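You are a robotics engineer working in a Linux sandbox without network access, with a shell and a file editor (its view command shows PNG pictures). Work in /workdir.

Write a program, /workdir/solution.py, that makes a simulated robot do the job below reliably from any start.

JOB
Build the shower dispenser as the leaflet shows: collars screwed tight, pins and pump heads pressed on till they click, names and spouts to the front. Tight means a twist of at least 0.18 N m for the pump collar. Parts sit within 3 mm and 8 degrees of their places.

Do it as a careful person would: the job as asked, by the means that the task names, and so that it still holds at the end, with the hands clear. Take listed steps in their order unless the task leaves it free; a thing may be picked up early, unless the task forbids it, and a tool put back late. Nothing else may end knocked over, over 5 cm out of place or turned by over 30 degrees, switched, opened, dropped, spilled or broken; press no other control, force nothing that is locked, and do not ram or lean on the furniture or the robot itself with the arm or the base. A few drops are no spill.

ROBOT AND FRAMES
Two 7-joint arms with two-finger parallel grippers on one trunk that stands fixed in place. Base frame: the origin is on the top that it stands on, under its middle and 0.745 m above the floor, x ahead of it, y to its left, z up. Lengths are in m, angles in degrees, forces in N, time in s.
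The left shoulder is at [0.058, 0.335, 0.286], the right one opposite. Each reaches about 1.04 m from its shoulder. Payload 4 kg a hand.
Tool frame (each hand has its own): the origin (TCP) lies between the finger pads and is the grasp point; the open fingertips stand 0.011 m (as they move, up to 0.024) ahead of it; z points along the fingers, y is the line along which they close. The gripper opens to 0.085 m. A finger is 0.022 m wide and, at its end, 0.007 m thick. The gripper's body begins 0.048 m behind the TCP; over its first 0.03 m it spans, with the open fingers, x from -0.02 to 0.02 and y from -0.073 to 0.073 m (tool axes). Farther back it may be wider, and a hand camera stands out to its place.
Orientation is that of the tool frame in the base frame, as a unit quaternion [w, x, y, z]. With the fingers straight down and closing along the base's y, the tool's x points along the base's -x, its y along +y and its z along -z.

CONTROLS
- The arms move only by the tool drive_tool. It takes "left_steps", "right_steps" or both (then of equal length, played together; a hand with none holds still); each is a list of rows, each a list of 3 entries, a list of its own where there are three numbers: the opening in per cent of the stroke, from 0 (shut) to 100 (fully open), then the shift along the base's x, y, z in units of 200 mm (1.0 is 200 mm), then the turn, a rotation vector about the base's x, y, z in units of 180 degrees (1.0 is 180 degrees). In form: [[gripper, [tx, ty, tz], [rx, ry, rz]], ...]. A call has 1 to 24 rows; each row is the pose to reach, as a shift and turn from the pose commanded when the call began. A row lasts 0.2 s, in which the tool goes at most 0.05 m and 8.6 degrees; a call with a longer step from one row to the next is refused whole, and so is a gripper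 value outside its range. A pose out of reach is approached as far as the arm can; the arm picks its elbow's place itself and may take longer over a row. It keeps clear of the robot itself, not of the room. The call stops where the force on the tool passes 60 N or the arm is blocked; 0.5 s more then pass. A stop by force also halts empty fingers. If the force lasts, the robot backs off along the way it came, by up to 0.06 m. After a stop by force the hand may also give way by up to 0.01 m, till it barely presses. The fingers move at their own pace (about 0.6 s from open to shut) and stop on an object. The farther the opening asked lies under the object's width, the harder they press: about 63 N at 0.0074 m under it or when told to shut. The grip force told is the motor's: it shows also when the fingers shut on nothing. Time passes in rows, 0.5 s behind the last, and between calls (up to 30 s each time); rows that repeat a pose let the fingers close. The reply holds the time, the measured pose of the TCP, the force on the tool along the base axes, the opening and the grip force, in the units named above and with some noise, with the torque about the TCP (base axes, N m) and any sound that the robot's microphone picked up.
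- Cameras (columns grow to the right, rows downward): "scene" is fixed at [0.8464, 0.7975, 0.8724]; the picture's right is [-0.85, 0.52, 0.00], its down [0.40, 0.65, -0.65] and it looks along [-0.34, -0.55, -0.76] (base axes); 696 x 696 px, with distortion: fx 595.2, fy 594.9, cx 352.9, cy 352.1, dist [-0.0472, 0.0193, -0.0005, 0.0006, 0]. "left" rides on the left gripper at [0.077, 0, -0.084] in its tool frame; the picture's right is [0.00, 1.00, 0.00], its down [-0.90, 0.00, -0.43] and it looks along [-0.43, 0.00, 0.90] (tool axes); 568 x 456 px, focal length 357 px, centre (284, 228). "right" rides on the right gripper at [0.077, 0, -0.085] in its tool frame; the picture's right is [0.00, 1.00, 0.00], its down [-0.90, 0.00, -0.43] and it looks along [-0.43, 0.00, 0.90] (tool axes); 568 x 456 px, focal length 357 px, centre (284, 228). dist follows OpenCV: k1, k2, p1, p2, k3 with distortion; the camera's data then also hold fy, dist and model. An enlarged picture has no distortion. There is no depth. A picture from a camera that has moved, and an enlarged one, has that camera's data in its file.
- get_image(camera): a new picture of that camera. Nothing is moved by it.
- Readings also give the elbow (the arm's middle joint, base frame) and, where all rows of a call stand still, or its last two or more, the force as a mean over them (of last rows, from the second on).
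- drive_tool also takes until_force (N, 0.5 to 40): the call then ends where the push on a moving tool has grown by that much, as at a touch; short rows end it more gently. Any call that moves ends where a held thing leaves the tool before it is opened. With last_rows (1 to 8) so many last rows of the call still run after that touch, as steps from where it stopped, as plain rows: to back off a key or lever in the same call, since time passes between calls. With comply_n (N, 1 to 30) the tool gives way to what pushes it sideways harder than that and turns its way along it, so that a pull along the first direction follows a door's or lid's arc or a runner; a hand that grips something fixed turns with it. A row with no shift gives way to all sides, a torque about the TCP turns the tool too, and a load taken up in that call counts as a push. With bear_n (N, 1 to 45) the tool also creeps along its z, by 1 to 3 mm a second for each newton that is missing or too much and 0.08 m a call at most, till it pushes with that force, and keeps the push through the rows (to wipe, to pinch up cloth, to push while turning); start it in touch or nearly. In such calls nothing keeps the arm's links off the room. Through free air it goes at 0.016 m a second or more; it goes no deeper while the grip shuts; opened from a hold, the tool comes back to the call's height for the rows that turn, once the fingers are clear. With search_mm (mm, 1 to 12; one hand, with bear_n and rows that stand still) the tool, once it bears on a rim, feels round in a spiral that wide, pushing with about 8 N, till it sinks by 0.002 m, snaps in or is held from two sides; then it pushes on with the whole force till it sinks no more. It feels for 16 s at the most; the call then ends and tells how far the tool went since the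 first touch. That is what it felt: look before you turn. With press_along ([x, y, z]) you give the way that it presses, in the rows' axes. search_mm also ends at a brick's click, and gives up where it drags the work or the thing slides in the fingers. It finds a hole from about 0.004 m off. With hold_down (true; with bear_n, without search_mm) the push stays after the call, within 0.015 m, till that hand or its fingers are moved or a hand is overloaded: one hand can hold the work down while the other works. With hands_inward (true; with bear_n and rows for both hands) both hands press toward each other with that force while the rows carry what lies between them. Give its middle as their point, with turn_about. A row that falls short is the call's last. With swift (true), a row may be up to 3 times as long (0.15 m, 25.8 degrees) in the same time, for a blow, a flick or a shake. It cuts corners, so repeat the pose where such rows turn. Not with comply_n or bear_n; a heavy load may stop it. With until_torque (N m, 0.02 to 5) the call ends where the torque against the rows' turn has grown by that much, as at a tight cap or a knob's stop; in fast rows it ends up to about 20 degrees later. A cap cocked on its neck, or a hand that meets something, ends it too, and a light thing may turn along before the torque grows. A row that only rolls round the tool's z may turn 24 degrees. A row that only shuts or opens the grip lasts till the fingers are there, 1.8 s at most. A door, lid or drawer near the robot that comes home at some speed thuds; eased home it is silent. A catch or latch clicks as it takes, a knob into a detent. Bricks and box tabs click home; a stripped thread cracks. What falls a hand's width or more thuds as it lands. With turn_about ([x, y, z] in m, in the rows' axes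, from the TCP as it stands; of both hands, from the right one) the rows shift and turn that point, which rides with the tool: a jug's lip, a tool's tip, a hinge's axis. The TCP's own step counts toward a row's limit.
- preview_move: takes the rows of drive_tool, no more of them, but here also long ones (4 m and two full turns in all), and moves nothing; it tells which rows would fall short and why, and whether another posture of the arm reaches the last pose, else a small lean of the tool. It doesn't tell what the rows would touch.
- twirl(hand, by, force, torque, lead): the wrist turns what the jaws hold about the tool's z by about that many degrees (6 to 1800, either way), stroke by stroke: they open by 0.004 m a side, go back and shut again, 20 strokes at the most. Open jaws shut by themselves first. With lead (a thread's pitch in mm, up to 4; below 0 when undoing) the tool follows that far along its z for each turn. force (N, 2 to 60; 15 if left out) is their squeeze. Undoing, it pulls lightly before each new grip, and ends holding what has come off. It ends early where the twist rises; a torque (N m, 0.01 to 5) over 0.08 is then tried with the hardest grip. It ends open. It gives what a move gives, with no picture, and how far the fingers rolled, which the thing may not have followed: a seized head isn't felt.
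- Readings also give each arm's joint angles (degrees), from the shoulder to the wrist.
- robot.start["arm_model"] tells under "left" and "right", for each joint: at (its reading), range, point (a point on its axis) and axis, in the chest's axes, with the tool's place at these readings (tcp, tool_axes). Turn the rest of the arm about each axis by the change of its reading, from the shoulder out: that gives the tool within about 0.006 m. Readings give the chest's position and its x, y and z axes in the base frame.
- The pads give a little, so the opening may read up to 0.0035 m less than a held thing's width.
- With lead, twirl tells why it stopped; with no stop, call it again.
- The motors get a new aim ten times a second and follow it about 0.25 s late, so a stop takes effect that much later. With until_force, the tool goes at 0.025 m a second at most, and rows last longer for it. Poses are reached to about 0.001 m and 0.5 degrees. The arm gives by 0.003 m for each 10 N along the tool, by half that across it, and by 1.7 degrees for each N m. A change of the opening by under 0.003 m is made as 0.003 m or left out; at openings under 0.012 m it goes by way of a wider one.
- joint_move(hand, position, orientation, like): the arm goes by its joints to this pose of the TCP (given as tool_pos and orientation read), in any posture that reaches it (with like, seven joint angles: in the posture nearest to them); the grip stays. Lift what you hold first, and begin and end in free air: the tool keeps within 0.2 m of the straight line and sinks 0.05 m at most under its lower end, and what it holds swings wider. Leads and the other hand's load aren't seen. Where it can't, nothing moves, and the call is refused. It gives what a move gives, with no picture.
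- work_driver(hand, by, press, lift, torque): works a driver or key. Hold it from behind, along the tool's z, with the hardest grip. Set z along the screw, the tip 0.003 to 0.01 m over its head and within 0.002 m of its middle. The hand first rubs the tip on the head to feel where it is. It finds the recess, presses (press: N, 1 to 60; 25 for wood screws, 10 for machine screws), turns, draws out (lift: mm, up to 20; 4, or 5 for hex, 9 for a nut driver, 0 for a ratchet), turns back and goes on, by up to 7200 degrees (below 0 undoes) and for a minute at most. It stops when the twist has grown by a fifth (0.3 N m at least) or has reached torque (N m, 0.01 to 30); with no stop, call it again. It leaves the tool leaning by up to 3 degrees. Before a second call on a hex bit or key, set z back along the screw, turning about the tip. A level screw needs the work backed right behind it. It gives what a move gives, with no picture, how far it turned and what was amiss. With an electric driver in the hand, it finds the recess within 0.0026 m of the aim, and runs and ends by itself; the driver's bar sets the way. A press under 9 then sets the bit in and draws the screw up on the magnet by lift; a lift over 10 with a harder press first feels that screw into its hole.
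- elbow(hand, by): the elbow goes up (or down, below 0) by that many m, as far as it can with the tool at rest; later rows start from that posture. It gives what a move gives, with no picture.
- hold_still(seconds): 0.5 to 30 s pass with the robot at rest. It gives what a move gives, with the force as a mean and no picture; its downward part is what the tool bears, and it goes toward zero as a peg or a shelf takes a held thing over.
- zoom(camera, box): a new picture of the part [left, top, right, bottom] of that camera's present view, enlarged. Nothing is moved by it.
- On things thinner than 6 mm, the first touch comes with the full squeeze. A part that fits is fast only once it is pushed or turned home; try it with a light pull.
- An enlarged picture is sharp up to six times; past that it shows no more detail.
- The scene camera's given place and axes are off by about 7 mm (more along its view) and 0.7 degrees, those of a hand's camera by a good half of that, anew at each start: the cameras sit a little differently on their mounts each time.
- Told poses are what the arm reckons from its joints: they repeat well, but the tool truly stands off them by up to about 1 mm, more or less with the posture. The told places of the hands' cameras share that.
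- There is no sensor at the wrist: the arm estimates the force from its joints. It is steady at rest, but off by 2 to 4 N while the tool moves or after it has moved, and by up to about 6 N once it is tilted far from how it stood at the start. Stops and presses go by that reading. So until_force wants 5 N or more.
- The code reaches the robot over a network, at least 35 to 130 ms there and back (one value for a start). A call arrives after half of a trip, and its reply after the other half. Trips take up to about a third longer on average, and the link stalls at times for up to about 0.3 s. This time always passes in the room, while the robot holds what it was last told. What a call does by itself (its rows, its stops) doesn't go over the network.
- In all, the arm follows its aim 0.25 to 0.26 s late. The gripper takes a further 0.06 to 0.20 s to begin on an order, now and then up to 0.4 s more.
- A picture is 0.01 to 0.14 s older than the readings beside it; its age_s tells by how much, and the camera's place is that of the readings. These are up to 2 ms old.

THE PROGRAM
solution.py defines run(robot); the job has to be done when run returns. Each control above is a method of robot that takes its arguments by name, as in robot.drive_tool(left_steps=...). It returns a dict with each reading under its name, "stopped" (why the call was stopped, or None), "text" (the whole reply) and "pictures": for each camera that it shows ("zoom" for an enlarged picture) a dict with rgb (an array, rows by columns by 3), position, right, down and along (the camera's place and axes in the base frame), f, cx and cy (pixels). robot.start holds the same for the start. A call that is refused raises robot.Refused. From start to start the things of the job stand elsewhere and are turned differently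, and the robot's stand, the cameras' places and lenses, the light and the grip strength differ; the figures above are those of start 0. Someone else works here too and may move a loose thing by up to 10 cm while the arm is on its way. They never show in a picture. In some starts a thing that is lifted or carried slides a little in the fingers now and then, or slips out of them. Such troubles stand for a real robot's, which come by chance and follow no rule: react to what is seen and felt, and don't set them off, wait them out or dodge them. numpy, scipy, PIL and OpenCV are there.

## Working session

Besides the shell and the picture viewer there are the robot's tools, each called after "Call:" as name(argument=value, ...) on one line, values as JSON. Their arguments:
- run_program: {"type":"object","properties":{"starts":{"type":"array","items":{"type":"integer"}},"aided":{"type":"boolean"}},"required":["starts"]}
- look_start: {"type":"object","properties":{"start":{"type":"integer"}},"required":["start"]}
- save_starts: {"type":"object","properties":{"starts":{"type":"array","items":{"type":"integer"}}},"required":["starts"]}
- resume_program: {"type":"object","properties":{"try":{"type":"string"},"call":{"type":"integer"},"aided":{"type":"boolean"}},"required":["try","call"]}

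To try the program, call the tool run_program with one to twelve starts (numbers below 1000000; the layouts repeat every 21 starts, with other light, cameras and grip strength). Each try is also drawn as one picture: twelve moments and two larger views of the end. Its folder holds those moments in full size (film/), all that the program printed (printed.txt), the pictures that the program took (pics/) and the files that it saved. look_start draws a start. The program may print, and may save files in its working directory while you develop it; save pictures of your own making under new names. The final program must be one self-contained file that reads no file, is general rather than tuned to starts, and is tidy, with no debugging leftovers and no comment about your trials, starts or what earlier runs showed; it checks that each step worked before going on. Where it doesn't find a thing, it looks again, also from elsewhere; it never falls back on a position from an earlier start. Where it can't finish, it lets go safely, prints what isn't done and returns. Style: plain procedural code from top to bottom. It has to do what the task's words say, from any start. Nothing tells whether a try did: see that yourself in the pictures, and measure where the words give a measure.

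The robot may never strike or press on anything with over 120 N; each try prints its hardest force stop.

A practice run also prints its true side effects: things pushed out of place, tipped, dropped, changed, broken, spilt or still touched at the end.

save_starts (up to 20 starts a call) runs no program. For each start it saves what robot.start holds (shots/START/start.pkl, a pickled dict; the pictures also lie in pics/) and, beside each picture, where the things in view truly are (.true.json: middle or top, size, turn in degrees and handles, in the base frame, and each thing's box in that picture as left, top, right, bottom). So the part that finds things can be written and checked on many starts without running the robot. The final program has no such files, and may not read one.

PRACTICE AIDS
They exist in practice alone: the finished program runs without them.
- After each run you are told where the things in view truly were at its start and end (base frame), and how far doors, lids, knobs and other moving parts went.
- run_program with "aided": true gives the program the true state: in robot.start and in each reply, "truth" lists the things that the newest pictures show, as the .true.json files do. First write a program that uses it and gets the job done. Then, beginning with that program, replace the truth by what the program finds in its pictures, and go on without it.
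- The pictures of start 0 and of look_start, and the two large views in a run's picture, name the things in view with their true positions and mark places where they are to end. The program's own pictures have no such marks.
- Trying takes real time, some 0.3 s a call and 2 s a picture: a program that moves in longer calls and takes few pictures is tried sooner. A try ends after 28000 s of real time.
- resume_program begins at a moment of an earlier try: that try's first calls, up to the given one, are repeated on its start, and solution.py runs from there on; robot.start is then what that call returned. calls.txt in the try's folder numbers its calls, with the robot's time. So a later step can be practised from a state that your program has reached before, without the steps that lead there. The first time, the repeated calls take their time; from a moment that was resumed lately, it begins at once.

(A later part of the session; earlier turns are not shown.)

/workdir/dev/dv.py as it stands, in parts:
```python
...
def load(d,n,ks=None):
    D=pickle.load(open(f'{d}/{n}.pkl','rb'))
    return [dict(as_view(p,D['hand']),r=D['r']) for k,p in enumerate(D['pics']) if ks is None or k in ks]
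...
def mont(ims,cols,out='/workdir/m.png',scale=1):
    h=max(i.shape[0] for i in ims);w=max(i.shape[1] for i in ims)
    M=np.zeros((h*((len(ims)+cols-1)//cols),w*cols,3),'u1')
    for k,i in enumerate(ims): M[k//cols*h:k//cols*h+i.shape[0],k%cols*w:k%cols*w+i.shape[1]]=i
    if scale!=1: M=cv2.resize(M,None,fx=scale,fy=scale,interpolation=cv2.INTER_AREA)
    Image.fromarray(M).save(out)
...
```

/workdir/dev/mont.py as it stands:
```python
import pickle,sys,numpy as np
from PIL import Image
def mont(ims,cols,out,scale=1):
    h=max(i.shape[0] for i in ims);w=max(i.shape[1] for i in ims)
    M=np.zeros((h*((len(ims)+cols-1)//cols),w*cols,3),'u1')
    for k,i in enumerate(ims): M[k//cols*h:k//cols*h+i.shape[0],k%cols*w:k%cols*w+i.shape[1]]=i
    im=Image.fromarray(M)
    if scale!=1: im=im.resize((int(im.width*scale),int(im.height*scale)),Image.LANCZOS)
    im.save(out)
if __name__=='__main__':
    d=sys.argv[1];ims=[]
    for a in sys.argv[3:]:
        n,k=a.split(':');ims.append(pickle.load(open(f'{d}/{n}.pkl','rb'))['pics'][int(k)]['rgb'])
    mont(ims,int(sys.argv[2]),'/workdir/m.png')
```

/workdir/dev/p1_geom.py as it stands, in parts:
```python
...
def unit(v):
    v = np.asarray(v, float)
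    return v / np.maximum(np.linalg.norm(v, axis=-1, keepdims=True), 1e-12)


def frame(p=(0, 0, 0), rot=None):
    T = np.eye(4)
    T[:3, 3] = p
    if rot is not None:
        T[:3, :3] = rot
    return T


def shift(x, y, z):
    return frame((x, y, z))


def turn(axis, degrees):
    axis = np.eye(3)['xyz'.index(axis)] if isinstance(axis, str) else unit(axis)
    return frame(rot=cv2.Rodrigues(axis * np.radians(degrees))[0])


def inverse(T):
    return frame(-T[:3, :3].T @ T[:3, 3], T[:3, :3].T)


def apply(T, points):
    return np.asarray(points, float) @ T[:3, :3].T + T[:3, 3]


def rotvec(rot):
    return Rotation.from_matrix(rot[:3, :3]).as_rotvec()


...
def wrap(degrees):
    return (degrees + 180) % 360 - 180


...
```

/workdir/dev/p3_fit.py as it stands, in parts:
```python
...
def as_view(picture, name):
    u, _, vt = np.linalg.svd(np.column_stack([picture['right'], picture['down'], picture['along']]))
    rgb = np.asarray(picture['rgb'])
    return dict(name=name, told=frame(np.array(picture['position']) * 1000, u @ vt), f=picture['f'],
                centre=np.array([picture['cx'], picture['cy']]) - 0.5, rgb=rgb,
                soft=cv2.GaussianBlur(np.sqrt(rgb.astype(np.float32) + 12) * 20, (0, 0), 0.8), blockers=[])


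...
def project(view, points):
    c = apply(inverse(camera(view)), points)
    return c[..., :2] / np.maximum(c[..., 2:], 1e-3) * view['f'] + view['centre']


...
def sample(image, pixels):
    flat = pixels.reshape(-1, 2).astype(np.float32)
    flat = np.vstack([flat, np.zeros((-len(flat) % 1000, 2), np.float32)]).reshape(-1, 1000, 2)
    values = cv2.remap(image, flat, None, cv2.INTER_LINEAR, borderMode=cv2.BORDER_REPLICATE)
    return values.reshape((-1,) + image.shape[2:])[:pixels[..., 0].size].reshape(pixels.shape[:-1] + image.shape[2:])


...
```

View /workdir/m.png

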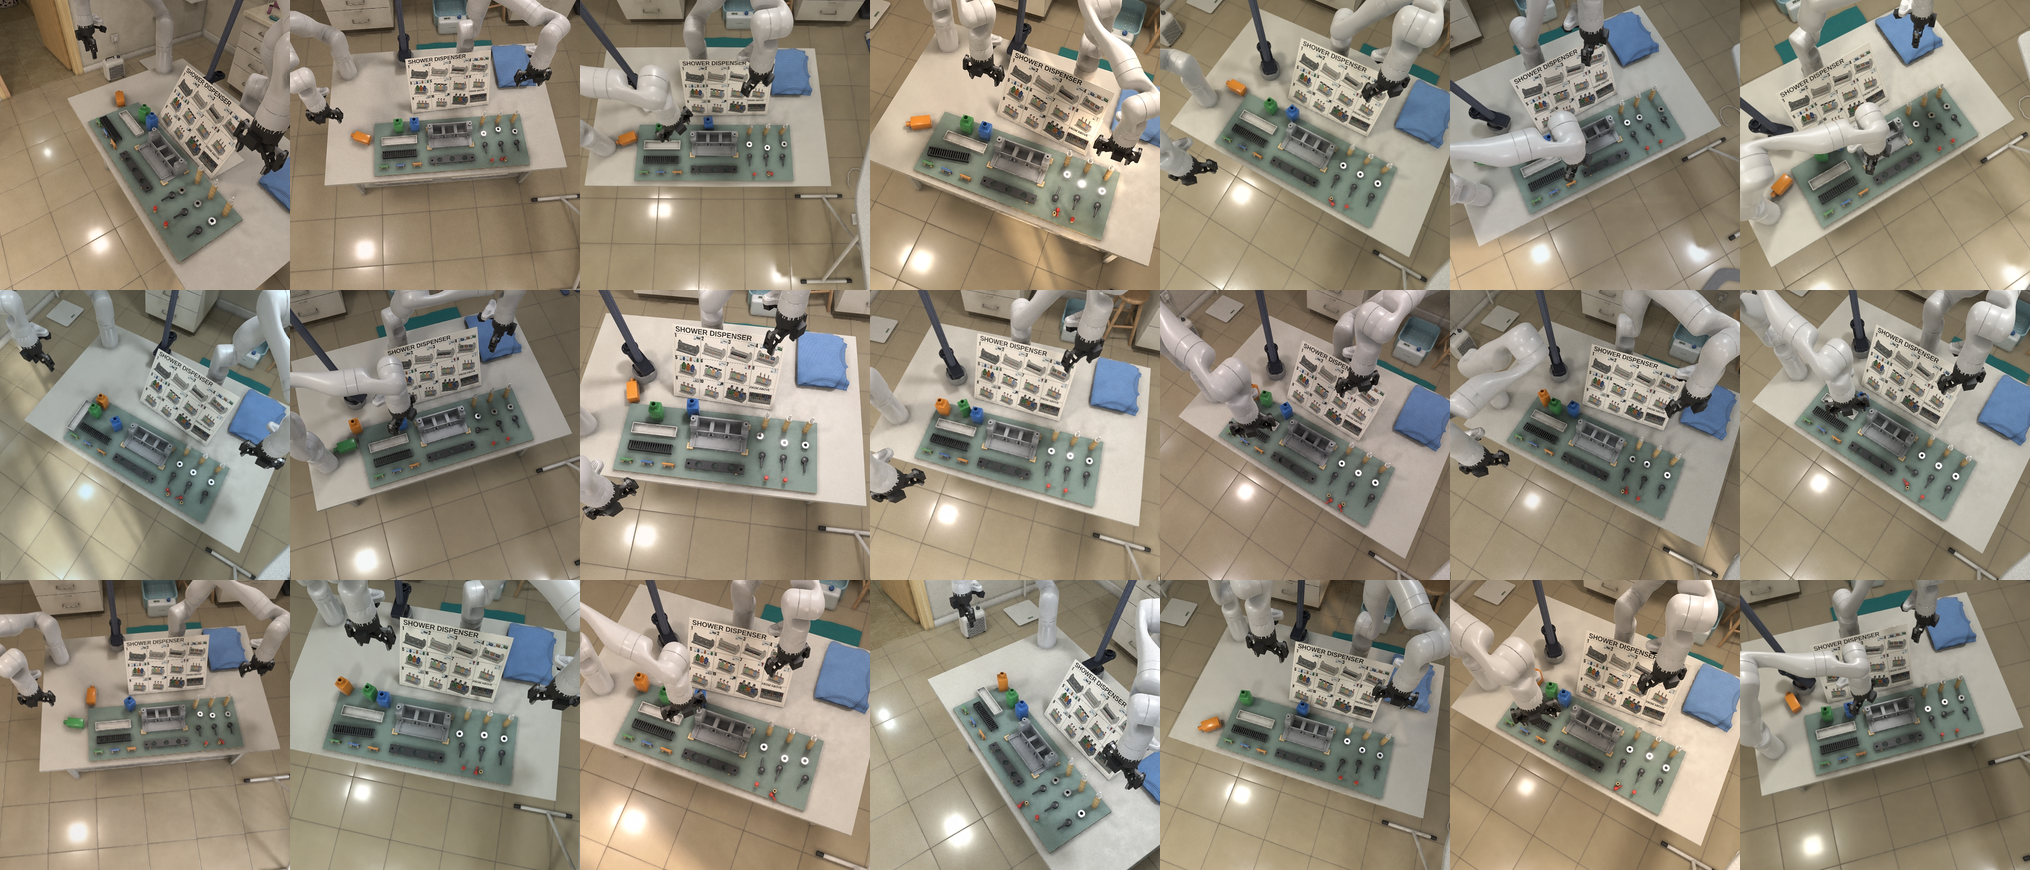

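```bash
cd /workdir; cat > dev/p0_head.py <<'E'
"""Builds the shower dispenser as its leaflet shows. Lengths are in mm and angles in degrees."""
import itertools

import cv2
import numpy as np
from scipy.spatial.transform import Rotation

E
cat > dev/p4_arm.py <<'E'
# ---------------------------------------------------------------- the arms

HANDS = ('left', 'right')
MOUNT = frame((76.75, 0, -85), Rotation.from_euler('zyx', [90, -25.5, 0], degrees=True).as_matrix())
SWIVELS = np.arange(-60, 61, 12)
STATE = {}
ARMS = {}


def command(name, **arguments):
    reply = getattr(STATE['robot'], name)(**arguments)
    STATE['reply'] = reply
    return reply


def tool(hand):
    w, x, y, z = STATE['reply'][hand + '_orientation']
    return frame(np.array(STATE['reply'][hand + '_tool_pos']) * 1000, Rotation.from_quat([x, y, z, w]).as_matrix())


def joints(hand):
    return np.array(STATE['reply'][hand + '_joint angles'], float)


def width(hand):
    return STATE['reply'][hand + '_gripper_width'] * 1000


def forward(hand, q):
    """Tool frames, joint points and joint axes for rows of joint angles."""
    arm, q = ARMS[hand], np.atleast_2d(q)
    R, p = np.tile(np.eye(3), (len(q), 1, 1)), np.zeros((len(q), 3))
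    points, axes = [], []
    for point, axis, change in zip(arm['point'], arm['axis'], np.radians(q - arm['at']).T):
        points.append(R @ point + p)
        axes.append(R @ axis)
        K = np.cross(np.eye(3), axis)
        R = R @ (np.eye(3) + np.sin(change)[:, None, None] * K + (1 - np.cos(change))[:, None, None] * (K @ K))
        p = points[-1] - R @ point
    T = np.tile(np.eye(4), (len(q), 1, 1))
    T[:, :3, :3], T[:, :3, 3] = R, p
    return T @ arm['tool'], np.stack(points, 1), np.stack(axes, 1)


def read_arms(start):
    """Take over the arms' models, and the lengths and senses that they have when stretched upright."""
    chest = frame(np.array(start['chest position']) * 1000, np.array(start['chest axes']).T)
    for hand in HANDS:
        model = start['arm_model'][hand]
        rot = Rotation.from_matrix(np.array(model['tool_axes']).T).as_matrix()
        arm = ARMS[hand] = dict(at=np.array(model['at']), range=np.array(model['range']), axis=unit(np.array(model['axis']) @ chest[:3, :3].T),
                                point=apply(chest, np.array(model['point']) * 1000), tool=chest @ frame(np.array(model['tcp']) * 1000, rot))
        T, points, axes = (a[0] for a in forward(hand, np.zeros(7)))
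        arm.update(shoulder=np.r_[points[0, :2], points[1, 2]], lengths=np.diff([points[1, 2], points[3, 2], points[5, 2], T[2, 3]]),
                   sense=np.sign(axes[np.arange(7), [2, 1, 2, 1, 2, 1, 2]]), upright=T[:3, :3])


def settle(hand, q, T, rounds=3):
    """The joint angles nearest to the rows of q that put the tool at T."""
    for _ in range(rounds):
        now, points, axes = forward(hand, q)
        spin = Rotation.from_matrix(T[:3, :3] @ now[:, :3, :3].transpose(0, 2, 1)).as_rotvec()
        error = np.concatenate([T[:3, 3] - now[:, :3, 3], spin * 300], 1)
        J = np.concatenate([np.cross(axes, now[:, None, :3, 3] - points), axes * 300], 2)
        q = q + np.degrees(J @ np.linalg.solve(J.transpose(0, 2, 1) @ J + 25 * np.eye(6), error[..., None]))[..., 0]
    return q


def room(hand, q):
    """How far the nearest joint is from its limit."""
    limits = ARMS[hand]['range']
    return np.minimum(q - limits[:, 0], limits[:, 1] - q).min(-1)


def zyz(R):
    first = np.arctan2(R[:, 1, 2], R[:, 0, 2])
    middle = np.arccos(np.clip(R[:, 2, 2], -1, 1))
    both = np.arctan2(R[:, 1, 0] - R[:, 0, 1], R[:, 0, 0] + R[:, 1, 1])
    angles = np.degrees(np.column_stack([first, middle, both - first]))
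    return angles, angles * [1, -1, 1] + [180, 0, 180]


def postures(hand, T):
    """Elbow-up joint angles that reach T, with a cost for each, the cheapest first."""
    arm = ARMS[hand]
    upper, lower, last = arm['lengths']
    reach = T[:3, 3] - last * T[:3, 2] - arm['shoulder']
    far, along = np.linalg.norm(reach), unit(reach)
    if not upper - lower + 50 < far < upper + lower - 8:
        return np.zeros((0, 7)), np.zeros(0)
    side = unit(np.cross([0, 0, 1], along))
    swivel = np.radians(SWIVELS)[:, None]
    out = np.cos(swivel) * np.cross(along, side) + np.sin(swivel) * side
    lift = np.arccos((upper ** 2 + far ** 2 - lower ** 2) / (2 * upper * far))
    bend = 180 - np.degrees(np.arccos((upper ** 2 + lower ** 2 - far ** 2) / (2 * upper * lower)))
    z, y = np.cos(lift) * along + np.sin(lift) * out, np.cross(out, along)
    R = np.stack([np.cross(y, z), y, z], 2)
    wrists = zyz((R @ turn('y', bend)[:3, :3]).transpose(0, 2, 1) @ T[:3, :3] @ arm['upright'].T)
    q = np.vstack([np.column_stack([s, np.full(len(s), bend), w]) for s in zyz(R) for w in wrists])
    q, swivel = wrap(q * arm['sense']), np.tile(SWIVELS, 4)
    ok = (room(hand, q) > 0) & (np.abs(q[:, 2]) < 110)
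    if not ok.any():
        return np.zeros((0, 7)), np.zeros(0)
    q, swivel = settle(hand, q[ok], T), swivel[ok]
    spare = room(hand, q)
    cost = (swivel / 40) ** 2 + (np.maximum(35 - spare, 0) / 18) ** 2 + (np.maximum(25 - np.abs(q[:, 5]), 0) / 12) ** 2 + (q[:, 4] / 150) ** 2
    order = [i for i in np.argsort(cost) if spare[i] > 4]
    return q[order], cost[order]


E
python - <<'E'
exec(open('/workdir/dev/dv.py').read())
s=pickle.load(open('shots/2/start.pkl','rb'));STATE['reply']=s;read_arms(s)
for h in HANDS:
    a=ARMS[h];print(a['shoulder'],a['lengths'],a['sense'],a['upright'].round(2).tolist())
    T=tool(h);print(joints(h),gap(forward(h,joints(h))[0][0],T))
    t=time.time();q,c=postures(h,T);print(time.time()-t)
    for a,b in zip(q[:5],c):print(a,round(b,2),np.round(gap(forward(h,a)[0][0],T),2))
D=turn('y',180)
for yaw in range(0,360,45):
    q,c=postures('left',shift(435,260,100)@turn('z',yaw)@D);print(yaw,q[0],c[0].round(2))
E
```

```text
[ 60.  329.9 285.6] [420.75 314.31 309.5 ] [-1.  1.  1.  1.  1.  1.  1.] [[-1.0, 0.0, -0.0], [-0.0, -1.0, 0.0], [-0.0, 0.0, 1.0]]
[-40.8  29.  -75.7  84.   28.   88.5 146.1] (0.609384989912852, 0.038536484817977085)
0.002531766891479492
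[-40.53  28.51 -74.78  83.88  27.38  88.33 146.71] 0.98 [0. 0.]
[-35.09  22.03 -60.03  84.03  18.99  84.95 155.09] 1.08 [0. 0.]
[133.41 -26.56 102.63  87.02  25.84  87.18 149.12] 1.1 [0. 0.]
[-128.48  -26.64 -104.13   83.94  -25.73   89.28 -156.97] 1.73 [0. 0.]
[132.24 -33.96  91.22  87.04  33.89  91.88 140.31] 1.79 [0. 0.]
[  60.  -330.1  285.6] [420.74 314.4  309.5 ] [ 1.  1. -1.  1. -1.  1. -1.] [[-1.0, 0.0, -0.0], [-0.0, -1.0, 0.0], [-0.0, 0.0, 1.0]]
[ 37.8  17.1  -6.9  83.9   2.   79.  135.1] (0.3865685983158083, 0.1385201841889625)
0.0022492408752441406
[ 42.84  16.81   0.05  84.12  -0.1   79.   137.22] 0.0 [0. 0.]
[ 21.51  19.54 -30.41  83.3    9.84  79.75 127.79] 0.09 [0. 0.]
[ 64.85  17.72  30.68  84.96  -9.18  79.75 146.25] 0.21 [0. 0.]
[  8.21  24.81 -53.09  82.84  19.74  82.04 118.59] 0.38 [0. 0.]
[  1.75  31.03 -68.82  82.63  28.78  85.61 110.23] 0.89 [0. 0.]
0 [-20.07  34.92 -43.5  114.65  34.56  44.01 135.82] 0.48
45 [ 10.34  27.1   -0.01 115.77   0.    37.13 124.64] 0.1
90 [ 10.34  27.1   -0.01 115.79   0.    37.13  79.64] 0.1
135 [ 10.35  27.1   -0.01 115.79   0.    37.12  34.64] 0.1
180 [ 10.37  27.1   -0.   115.79  -0.01  37.13 -10.37] 0.1
225 [ 10.38  27.1    0.   115.78  -0.01  37.13 -55.37] 0.1
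270 [  10.37   27.11    0.    115.77   -0.01   37.14 -100.36] 0.1
315 [  10.36   27.11   -0.    115.76   -0.01   37.14 -145.36] 0.1
```

```bash
cd /workdir; cat > dev/build.py <<'E'
"""build.py [extra files]: parts p0..p8 plus p9 (or the given files) -> solution.py"""
import sys,glob
fs=sorted(glob.glob('/workdir/dev/p[0-8]*.py'))+(sys.argv[1:] or glob.glob('/workdir/dev/p9*.py'))
open('/workdir/solution.py','w').write('\n\n\n'.join(open(f).read().strip('\n') for f in fs)+'\n')
E
cat > dev/x1.py <<'E'
import pickle,time
np.set_printoptions(precision=2,suppress=True,linewidth=170)
LOG=open('log.txt','w')
def log(*a): print(*a,file=LOG,flush=True)
def err(T,G): return np.r_[T[:3,3]-G[:3,3],np.degrees(rotvec(T[:3,:3]@G[:3,:3].T))]
def jm(h,T,k=0):
    q,c=postures(h,T);x,y,z,w=Rotation.from_matrix(T[:3,:3]).as_quat();t0=STATE['reply']['time_s'];q0=joints(h);c0=time.time()
    try: r=command('joint_move',hand=h,position=list(T[:3,3]/1000),orientation=[w,x,y,z],like=list(q[k]))
    except STATE['robot'].Refused as e: log('refused',e);return
    log('jm',h,'dt %.1f real %.1f'%(r['time_s']-t0,time.time()-c0),'dq %.0f'%np.abs(q[k]-q0).max(),'err',err(tool(h),T),'qerr',joints(h)-q[k],r['stopped'])
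    command('hold_still',seconds=.5);log('    held',err(tool(h),T),STATE['reply'][h+'_ft_force'])
def dr(h,d,n=1,g=100,still=0,w=(0,0,0),**kw):
    rows=[[g,list(np.array(d)*min(k,n)/n/200),list(np.array(w)*min(k,n)/n/180)] for k in range(1,n+1+still)]
    return command('drive_tool',**{h+'_steps':rows},**kw)
def shot(h,name,boxes=()):
    out=[]
    for b in [None]+list(boxes):
        r=command('get_image',camera=h) if b is None else command('zoom',camera=h,box=list(b))
        out.append(r['pictures'][h if b is None else 'zoom'])
    pickle.dump(dict(pics=out,r={k:v for k,v in r.items() if k!='pictures'},hand=h),open(name+'.pkl','wb'))
D=turn('y',180)
def aimed(t,yaw,tilt,dist):
    R=turn('z',yaw)@D@turn('y',tilt)
    return shift(*t)@R@inverse(MOUNT@shift(0,0,dist))
def run(robot):
    STATE.update(robot=robot,reply=robot.start);read_arms(robot.start)
    jm('left',shift(450,450,400)@turn('z',180)@D);log(STATE['reply']['text'])
    jm('right',shift(500,-350,300)@turn('z',180)@D)
    h='left'
    for yaw in(90,270,0):
        G=shift(500,300,330)@turn('z',yaw)@D;jm(h,G)
    G=shift(480,200,300)@turn('z',90)@D;jm(h,G)
    for d,n,s in[((0,0,-40),2,0),((0,0,-20),2,2),((.5,0,0),1,2),((.5,0,0),1,2),((0,.5,0),1,2),((0,.5,0),1,2),((-1,-1,0),1,2),((0,0,-30),6,2),((0,0,0),1,2),((30,20,90),3,2),((0,0,-90),4,2)]:
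        t0=STATE['reply']['time_s'];G=shift(*d)@G;r=dr(h,d,n,still=s);e=err(tool(h),G);command('hold_still',seconds=.5);log('dr',d,'%.1f'%(r['time_s']-t0),e,err(tool(h),G),joints(h),r[h+'_ft_force'])
    jm(h,shift(450,400,400)@turn('z',180)@D)
    for name,yaw,gs in(('gx',180,(100,50,0)),('gy',90,(100,0))):
        jm('right',shift(560,-120,330)@turn('z',yaw)@D if name=='gy' else shift(560,-120,330)@turn('z',180)@D)
        if name=='gx':
            C=frame((560,200,400),np.array([[-1,0,0],[0,0,-1],[0,-1,0]]).T*1.);jm(h,C@inverse(MOUNT))
        for g in gs:
            dr('right',(0,0,0),1,g,2);shot(h,name+str(g),[(170,180,398,363)])
    jm('right',shift(560,-120,330)@turn('z',270)@D)
    for g in(100,50,0):
        dr('right',(0,0,0),1,g,2);shot(h,'gz'+str(g),[(170,180,398,363)])
    jm('right',shift(400,-450,330)@turn('z',180)@D)
    for k,(t,yaw,tilt,dist) in enumerate([((280,260,100),180,0,450),((280,260,100),135,0,450),((280,260,100),225,0,450),((280,260,100),90,10,450),((50,0,100),135,-10,520)]):
        jm(h,aimed(t,yaw,tilt,dist));shot(h,'leaf%d'%k)
    shot('scene','scene',[(0,0,696,696)])
E
python dev/build.py dev/x1.py
```

```text
(no output)
```

Call:
run_program(starts=[0])

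```text
start 0: the program crashed; ended at 98 s after 48 calls; force stops 0; side effects: none; picture: runs/009_start0/film.png
truly, at the start (base frame, m): refill bottle middle [0.4, 0.018, 0.064], turned 21.0 degrees; name plate middle [0.605, -0.079, 0.027], turned 90.0 degrees; dosing pump middle [0.4, 0.435, 0.078], turned 90.0 degrees; refill bottle middle [0.427, -0.202, 0.022], turned -21.0 degrees; name plate middle [0.605, 0.085, 0.027], turned 90.0 degrees; dosing pump middle [0.4, 0.517, 0.078], turned 90.0 degrees; refill bottle middle [0.4, 0.085, 0.064], turned 90.0 degrees; name plate middle [0.605, 0.003, 0.027], turned 90.0 degrees; dosing pump middle [0.4, 0.599, 0.078], turned 90.0 degrees; locking bar middle [0.59, 0.26, 0.025], turned 90.0 degrees; drip trough middle [0.468, 0.0, 0.02], turned 90.0 degrees; drip grid middle [0.572, -0.016, 0.023], turned -90.0 degrees; pump collar middle [0.482, 0.44, 0.022], turned -175.0 degrees; pump head middle [0.544, 0.435, 0.021], turned 90.0 degrees; pump collar middle [0.465, 0.517, 0.022], turned 90.0 degrees; pump head middle [0.544, 0.517, 0.021], turned 90.0 degrees
truly, at the end (base frame, m): refill bottle middle [0.4, 0.018, 0.064], turned 21.0 degrees; name plate middle [0.605, -0.079, 0.027], turned 90.0 degrees; dosing pump middle [0.4, 0.435, 0.078], turned 90.0 degrees; refill bottle middle [0.427, -0.202, 0.022], turned -21.0 degrees; name plate middle [0.605, 0.085, 0.027], turned 90.0 degrees; dosing pump middle [0.4, 0.517, 0.078], turned 90.0 degrees; refill bottle middle [0.4, 0.085, 0.064], turned 90.0 degrees; name plate middle [0.605, 0.003, 0.027], turned 90.0 degrees; dosing pump middle [0.4, 0.599, 0.078], turned 90.0 degrees; locking bar middle [0.59, 0.26, 0.025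], turned 90.0 degrees; drip trough middle [0.468, 0.0, 0.02], turned 90.0 degrees; drip grid middle [0.572, -0.016, 0.023], turned -90.0 degrees; pump collar middle [0.482, 0.44, 0.022], turned -175.0 degrees; pump head middle [0.544, 0.435, 0.021], turned 90.0 degrees; pump collar middle [0.465, 0.517, 0.022], turned 90.0 degrees; pump head middle [0.544, 0.517, 0.021], turned 90.0 degrees
Traceback (most recent call last):
  File "solution.py", line 446, in run
    jm('right',shift(560,-120,330)@turn('z',yaw)@D if name=='gy' else shift(560,-120,330)@turn('z',180)@D)
    ~~^^^^^^^^^^^^^^^^^^^^^^^^^^^^^^^^^^^^^^^^^^^^^^^^^^^^^^^^^^^^^^^^^^^^^^^^^^^^^^^^^^^^^^^^^^^^^^^^^^^^
  File "solution.py", line 416, in jm
    q,c=postures(h,T);x,y,z,w=Rotation.from_matrix(T[:3,:3]).as_quat();t0=STATE['reply']['time_s'];q0=joints(h);c0=time.time()
                                                                          ~~~~~~~~~~~~~~^^^^^^^^^^
KeyError: 'time_s'
```

```bash
cd /workdir; cat runs/009_start0/log.txt; python -c "
import pickle;print(pickle.load(open('runs/009_start0/gx0.pkl','rb'))['r'])"; python dev/mont.py runs/009_start0 3 gx100:0 gx100:1 gx50:1
```

```text
jm left dt 8.5 real 5.7 dq 154 err [-0.3   0.4  -0.5   0.11 -0.    0.34] qerr [-1.93  0.05 -2.77  0.02  0.71 -0.17 -1.03] None
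    held [-0.3   0.4  -0.5   0.11 -0.   -0.23] [-0.9, -0.3, 1.7]
time_s: 9.7
left_tool_pos: [0.4497, 0.4504, 0.3995]
left_orientation: [-0.001, 1.0, -0.002, 0.0]
left_ft_force: [-0.9, -0.3, 1.7]
left_mean force: [-0.89, -0.3, 1.67]
left_moment: [0.07, -0.12, 0.1]
left_gripper_width: 0.0851
left_gripper_force: 0.2
left_joint angles: [-19.3, 12.9, -2.7, 74.7, 0.7, 92.3, 16.8]
left_elbow: [0.147, 0.366, 0.6959]
right_tool_pos: [0.4997, -0.3359, 0.2447]
right_orientation: [0.002, 0.0, 1.0, 0.0]
right_ft_force: [-0.1, 0.1, 0.1]
right_mean force: [-0.06, 0.08, 0.17]
right_moment: [-0.02, -0.01, 0.0]
right_gripper_width: 0.0851
right_gripper_force: 0.0
right_joint angles: [-38.4, 33.1, -60.2, 91.1, 29.7, 73.2, 153.4]
right_elbow: [0.2309, -0.476, 0.6409]
chest position: [0.0003, 0.0, 0.2857]
chest axes: [[1.0, 0.0, 0.0], [0.0, 1.0, 0.0], [0.0, 0.0, 1.0]]
jm right dt 8.3 real 5.3 dq 151 err [-0.4  -0.2  -0.1   0.    0.23  0.11] qerr [-1.36  0.22 -1.83 -0.29  0.61  0.27 -0.47] None
    held [-0.4  -0.2  -0.2   0.    0.34  0.11] [-1.2, 0.3, 0.2]
jm left dt 4.3 real 2.7 dq 69 err [-0.3  -0.5   0.2  -0.   -0.16  0.  ] qerr [-0.65 -0.06 -1.05  0.06  0.31 -0.1  -0.4 ] None
    held [-0.3  -0.6   0.    0.16 -0.    0.  ] [-0.1, -0.6, 1.1]
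jm left dt 9.8 real 6.5 dq 180 err [-0.2  -0.2  -0.1   0.24 -0.08  0.  ] qerr [ 0.44 -0.07  0.45  0.07  0.01 -0.1   0.02] None
    held [ 0.    0.2   0.    0.24 -0.08  0.  ] [0.0, -2.5, 1.0]
jm left dt 13.0 real 7.8 dq 244 err [0.2  0.5  0.3  0.11 0.23 0.23] qerr [ 0.43 -0.22  0.9  -0.26 -0.41  0.04  0.22] None
    held [0.2  0.4  0.4  0.11 0.23 0.23] [0.7, -0.5, 2.0]
jm left dt 4.7 real 3.1 dq 78 err [ 0.1  -0.3  -0.1   0.16  0.   -0.16] qerr [-0.15  0.03 -0.35 -0.04  0.21  0.01 -0.09] None
    held [ 0.1  -0.2   0.    0.16  0.   -0.16] [-0.9, -0.8, 1.4]
dr (0, 0, -40) 1.0 [-0.1  -0.3  -0.7   0.16  0.   -0.16] [-0.1  -0.4  -0.2   0.16  0.   -0.16] [16.7 20.3 -0.6 90.4  0.4 69.3 72.8] [-0.8, -1.5, 2.2]
dr (0, 0, -20) 1.4 [-0.1   0.   -0.1   0.16  0.   -0.16] [ 0.    0.    0.    0.16  0.   -0.16] [16.6 21.3 -0.7 92.8  0.4 65.9 72.7] [-0.3, -2.1, 1.7]
dr (0.5, 0, 0) 1.2 [-0.5   0.    0.    0.16  0.   -0.16] [-0.5   0.    0.    0.16  0.   -0.16] [16.6 21.3 -0.7 92.8  0.4 65.9 72.7] [-0.3, -2.0, 1.7]
dr (0.5, 0, 0) 1.2 [-0.2   0.2  -0.2   0.16  0.   -0.16] [-0.2   0.2  -0.1   0.16  0.   -0.16] [16.5 21.4 -0.7 92.6  0.4 66.  72.8] [-2.4, -1.9, 2.1]
dr (0, 0.5, 0) 1.3 [-0.2  -0.3  -0.1   0.16  0.   -0.16] [-0.2  -0.3  -0.1   0.16  0.   -0.16] [16.5 21.4 -0.7 92.6  0.4 66.  72.8] [-2.4, -1.8, 2.2]
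dr (0, 0.5, 0) 1.2 [-0.2  -0.8  -0.1   0.16  0.   -0.16] [-0.2  -0.8  -0.1   0.16  0.   -0.16] [16.5 21.4 -0.7 92.6  0.4 66.  72.8] [-2.4, -1.8, 2.2]
dr (-1, -1, 0) 1.2 [-0.2  -0.2  -0.2   0.16  0.   -0.16] [-0.2  -0.1  -0.3   0.16  0.   -0.16] [16.6 21.3 -0.8 92.8  0.5 65.9 72.7] [-2.1, -1.2, 1.1]
dr (0, 0, -30) 2.2 [ 0.2  -0.1  -0.4   0.16  0.   -0.16] [ 0.3  -0.2  -0.2   0.16  0.   -0.16] [16.5 23.2 -0.9 96.   0.6 60.8 72.5] [-0.3, -0.9, 2.1]
dr (0, 0, 0) 1.4 [ 0.3  -0.2  -0.3   0.16  0.   -0.16] [ 0.3  -0.2  -0.2   0.16  0.   -0.16] [16.5 23.2 -0.9 96.   0.6 60.8 72.5] [-0.3, -0.9, 2.1]
dr (30, 20, 90) 1.6 [-0.6   0.3   0.    0.16  0.   -0.16] [-0.6   0.2  -0.2   0.16  0.   -0.16] [13.2 21.7 -0.7 80.6  0.4 77.6 76.3] [-0.8, -1.7, 0.6]
dr (0, 0, -90) 1.8 [-0.3   0.2  -0.1   0.16  0.   -0.16] [-0.2   0.2   0.1   0.16  0.   -0.16] [14.  25.9  0.5 91.5 -0.1 62.6 76.7] [-0.1, -1.3, 0.4]
jm left dt 4.2 real 2.9 dq 66 err [ 0.4   0.3  -0.1   0.11 -0.   -0.23] qerr [ 2.73  0.01  3.53  0.   -0.59 -0.11  0.9 ] None
    held [ 0.5   0.   -0.3   0.11 -0.   -0.34] [0.4, 0.0, -0.3]
jm right dt 2.3 real 1.8 dq 28 err [ 0.1   0.4  -0.7   0.    0.34  0.11] qerr [-0.37  0.35 -0.51 -0.36  0.1   0.32  0.07] None
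    held [0.1  0.3  0.3  0.11 0.34 0.11] [-1.8, -1.0, 0.2]
refused it found no way there; nothing moved
{'stopped': None, 'text': '2.49 times; it has an f, cx and cy of its own', '2.49 times; it has an f, cx and cy of its own': ''}
```

View /workdir/m.png

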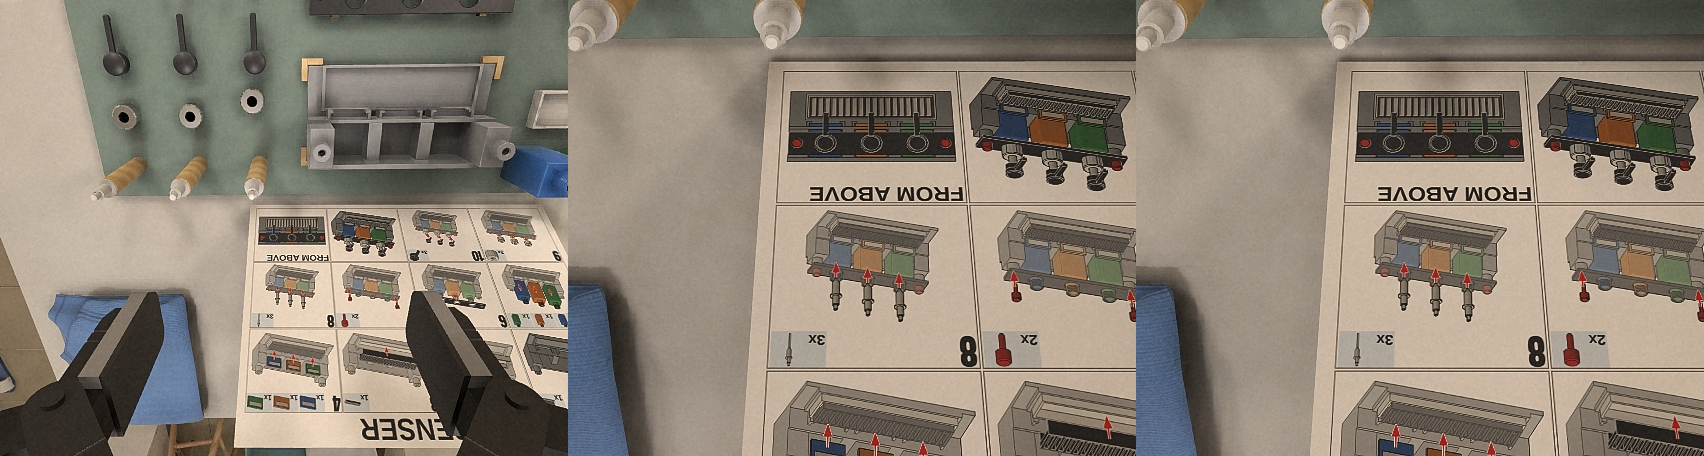

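```bash
cd /workdir; python - <<'E'
s=open('dev/p4_arm.py').read()
s=s.replace("""    STATE['reply'] = reply
    return reply""","""    if 'time_s' in reply:
        STATE['reply'] = reply
    return reply""")
open('dev/p4_arm.py','w').write(s)
s=open('dev/x1.py').read()
s=s[:s.index('def run(')].replace("r={k:v for k,v in r.items()","r={k:v for k,v in STATE['reply'].items()")
open('dev/x0.py','w').write(s)
E
cat > dev/x1.py <<'E'
def run(robot):
    STATE.update(robot=robot,reply=robot.start);read_arms(robot.start)
    h='left';C=as_view(robot.start['pictures']['scene'],'scene')['told']
    jm('left',shift(450,450,400)@turn('z',90)@D)
    for name,roll,gs in(('gx',0,(100,50,0)),('gy',90,(100,0))):
        G=C@shift(0,80,470)@turn('x',-90)@turn('z',roll+90);jm(h,G)
        for g in gs:
            dr(h,(0,0,0),1,g,3);shot('scene',name+str(g),[(200,190,510,500)])
    dr(h,(0,0,0),1,100,3)
    for k,(t,yaw,tilt,dist) in enumerate([((280,260,100),180,0,450),((280,260,100),135,0,450),((280,260,100),225,0,450),((280,260,100),90,-10,450),((50,0,100),135,-10,520)]):
        jm(h,aimed(t,yaw,tilt,dist));shot(h,'leaf%d'%k)
    shot('scene','scene',[(0,0,696,696)])
E
python dev/build.py dev/x0.py dev/x1.py
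```

```text
(no output)
```

Call:
run_program(starts=[0])

```text
start 0: the program crashed; ended at 59 s after 28 calls; force stops 0; side effects: none; picture: runs/010_start0/film.png
truly, at the start (base frame, m): refill bottle middle [0.4, 0.018, 0.064], turned 21.0 degrees; name plate middle [0.605, -0.079, 0.027], turned 90.0 degrees; dosing pump middle [0.4, 0.435, 0.078], turned 90.0 degrees; refill bottle middle [0.427, -0.202, 0.022], turned -21.0 degrees; name plate middle [0.605, 0.085, 0.027], turned 90.0 degrees; dosing pump middle [0.4, 0.517, 0.078], turned 90.0 degrees; refill bottle middle [0.4, 0.085, 0.064], turned 90.0 degrees; name plate middle [0.605, 0.003, 0.027], turned 90.0 degrees; dosing pump middle [0.4, 0.599, 0.078], turned 90.0 degrees; locking bar middle [0.59, 0.26, 0.025], turned 90.0 degrees; drip trough middle [0.468, 0.0, 0.02], turned 90.0 degrees; drip grid middle [0.572, -0.016, 0.023], turned -90.0 degrees; pump collar middle [0.482, 0.44, 0.022], turned -175.0 degrees; pump head middle [0.544, 0.435, 0.021], turned 90.0 degrees; pump collar middle [0.465, 0.517, 0.022], turned 90.0 degrees; pump head middle [0.544, 0.517, 0.021], turned 90.0 degrees
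truly, at the end (base frame, m): refill bottle middle [0.4, 0.018, 0.064], turned 21.0 degrees; name plate middle [0.605, -0.079, 0.027], turned 90.0 degrees; dosing pump middle [0.4, 0.435, 0.078], turned 90.0 degrees; refill bottle middle [0.427, -0.202, 0.022], turned -21.0 degrees; name plate middle [0.605, 0.085, 0.027], turned 90.0 degrees; dosing pump middle [0.4, 0.517, 0.078], turned 90.0 degrees; refill bottle middle [0.4, 0.085, 0.064], turned 90.0 degrees; name plate middle [0.605, 0.003, 0.027], turned 90.0 degrees; dosing pump middle [0.4, 0.599, 0.078], turned 90.0 degrees; locking bar middle [0.59, 0.26, 0.025], turned 90.0 degrees; drip trough middle [0.468, 0.0, 0.02], turned 90.0 degrees; drip grid middle [0.572, -0.016, 0.023], turned -90.0 degrees; pump collar middle [0.482, 0.44, 0.022], turned -175.0 degrees; pump head middle [0.544, 0.435, 0.021], turned 90.0 degrees; pump collar middle [0.465, 0.517, 0.022], turned 90.0 degrees; pump head middle [0.544, 0.517, 0.021], turned 90.0 degrees
Traceback (most recent call last):
  File "solution.py", line 447, in run
    jm(h,aimed(t,yaw,tilt,dist));shot(h,'leaf%d'%k)
    ~~^^^^^^^^^^^^^^^^^^^^^^^^^^
  File "solution.py", line 418, in jm
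    try: r=command('joint_move',hand=h,position=list(T[:3,3]/1000),orientation=[w,x,y,z],like=list(q[k]))
                                                                                                   ~^^^
IndexError: index 0 is out of bounds for axis 0 with size 0
```

```bash
cd /workdir; grep -v held runs/010_start0/log.txt; cat > dev/m12.py <<'E'
exec(open('/workdir/dev/dv.py').read())
d='runs/010_start0';ims=[]
for n in ('gx100','gx50','gx0','gy100','gy0'):
    v=load(d,n)[1];STATE['reply']=v['r'];T=tool('left')
    a,b=(1,2) if n[1]=='x' else (0,2)
    u,w=np.meshgrid(np.arange(-110,110,.4),np.arange(-190,40,.4));P=np.zeros(u.shape+(3,));P[...,a]=u;P[...,b]=w
    im=sample(v['rgb'],project(v,apply(T,P))).copy()
    for k in range(-100,101,20): x=int((k+110)/.4);im[::4,x]=(255,0,0) if k else (0,255,0)
    for k in range(-180,41,20): y=min(int((k+190)/.4),574);im[y,::4]=(255,0,0) if k else (0,255,0)
    ims.append(im)
ims.append(load(d,'gy100')[1]['rgb'][60:635,70:620])
mont(ims,3)
E
python dev/m12.py
```

```text
jm left dt 13.1 real 7.8 dq 244 err [-0.1   0.3   0.4  -0.08 -0.08  0.32] qerr [-2.63  0.14 -3.37 -0.16  0.71  0.02 -0.93] None
jm left dt 9.2 real 5.4 dq 167 err [-0.14  0.17 -0.12  0.23  0.02 -0.05] qerr [ 1.76 -0.1   3.61  0.31 -2.14 -0.98  0.9 ] None
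jm left dt 5.5 real 4.2 dq 89 err [ 0.46 -0.43 -0.62 -0.01 -0.09  0.19] qerr [-0.33  0.21 -0.89 -0.19  0.67  0.22 -0.51] None
jm left dt 8.0 real 5.0 dq 147 err [ 0.4  -0.12  0.06 -0.1  -0.24 -0.05] qerr [ 1.8  -2.79  5.69 -0.05 -2.12 -0.8   3.76] None
jm left dt 5.0 real 3.1 dq 94 err [-0.19 -0.09  0.26  0.05 -0.24 -0.05] qerr [-2.67 -0.24 -1.83  0.03 -0.3  -0.43  0.83] None
```

View /workdir/m.png

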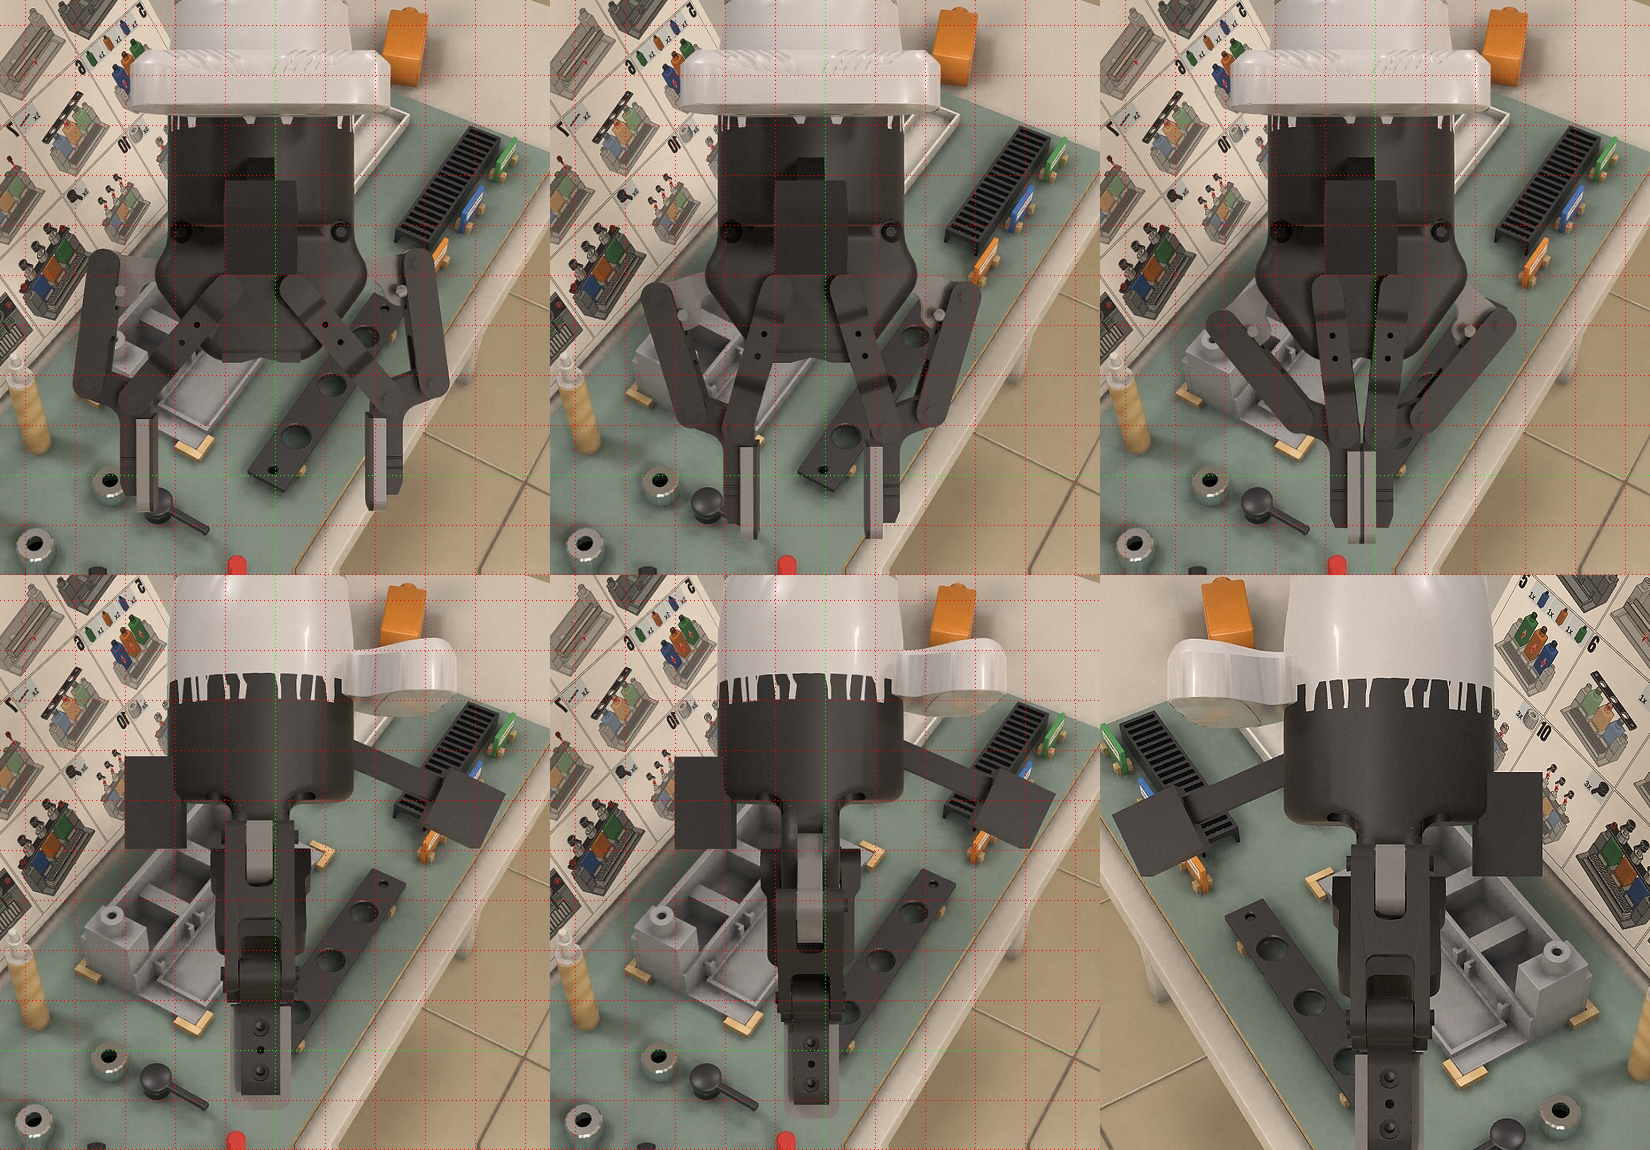

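```bash
cd /workdir
ls runs/010_start0; python dev/mont.py runs/010_start0 2 leaf0:0 leaf1:0; python - <<'E'
import pickle,numpy as np
from PIL import Image
a=Image.open('m.png');M=Image.new('RGB',(1392,456+696));M.paste(a,(0,0))
for i,k in enumerate((9,17)): M.paste(Image.fromarray(pickle.load(open(f'shots/{k}/start.pkl','rb'))['pictures']['scene']['rgb']),(696*i,456))
M.save('m.png')
E
```

```text
calls.txt
film
film.png
gx0.pkl
gx100.pkl
gx50.pkl
gy0.pkl
gy100.pkl
leaf0.pkl
leaf1.pkl
log.txt
pics
printed.txt
solution.py
```

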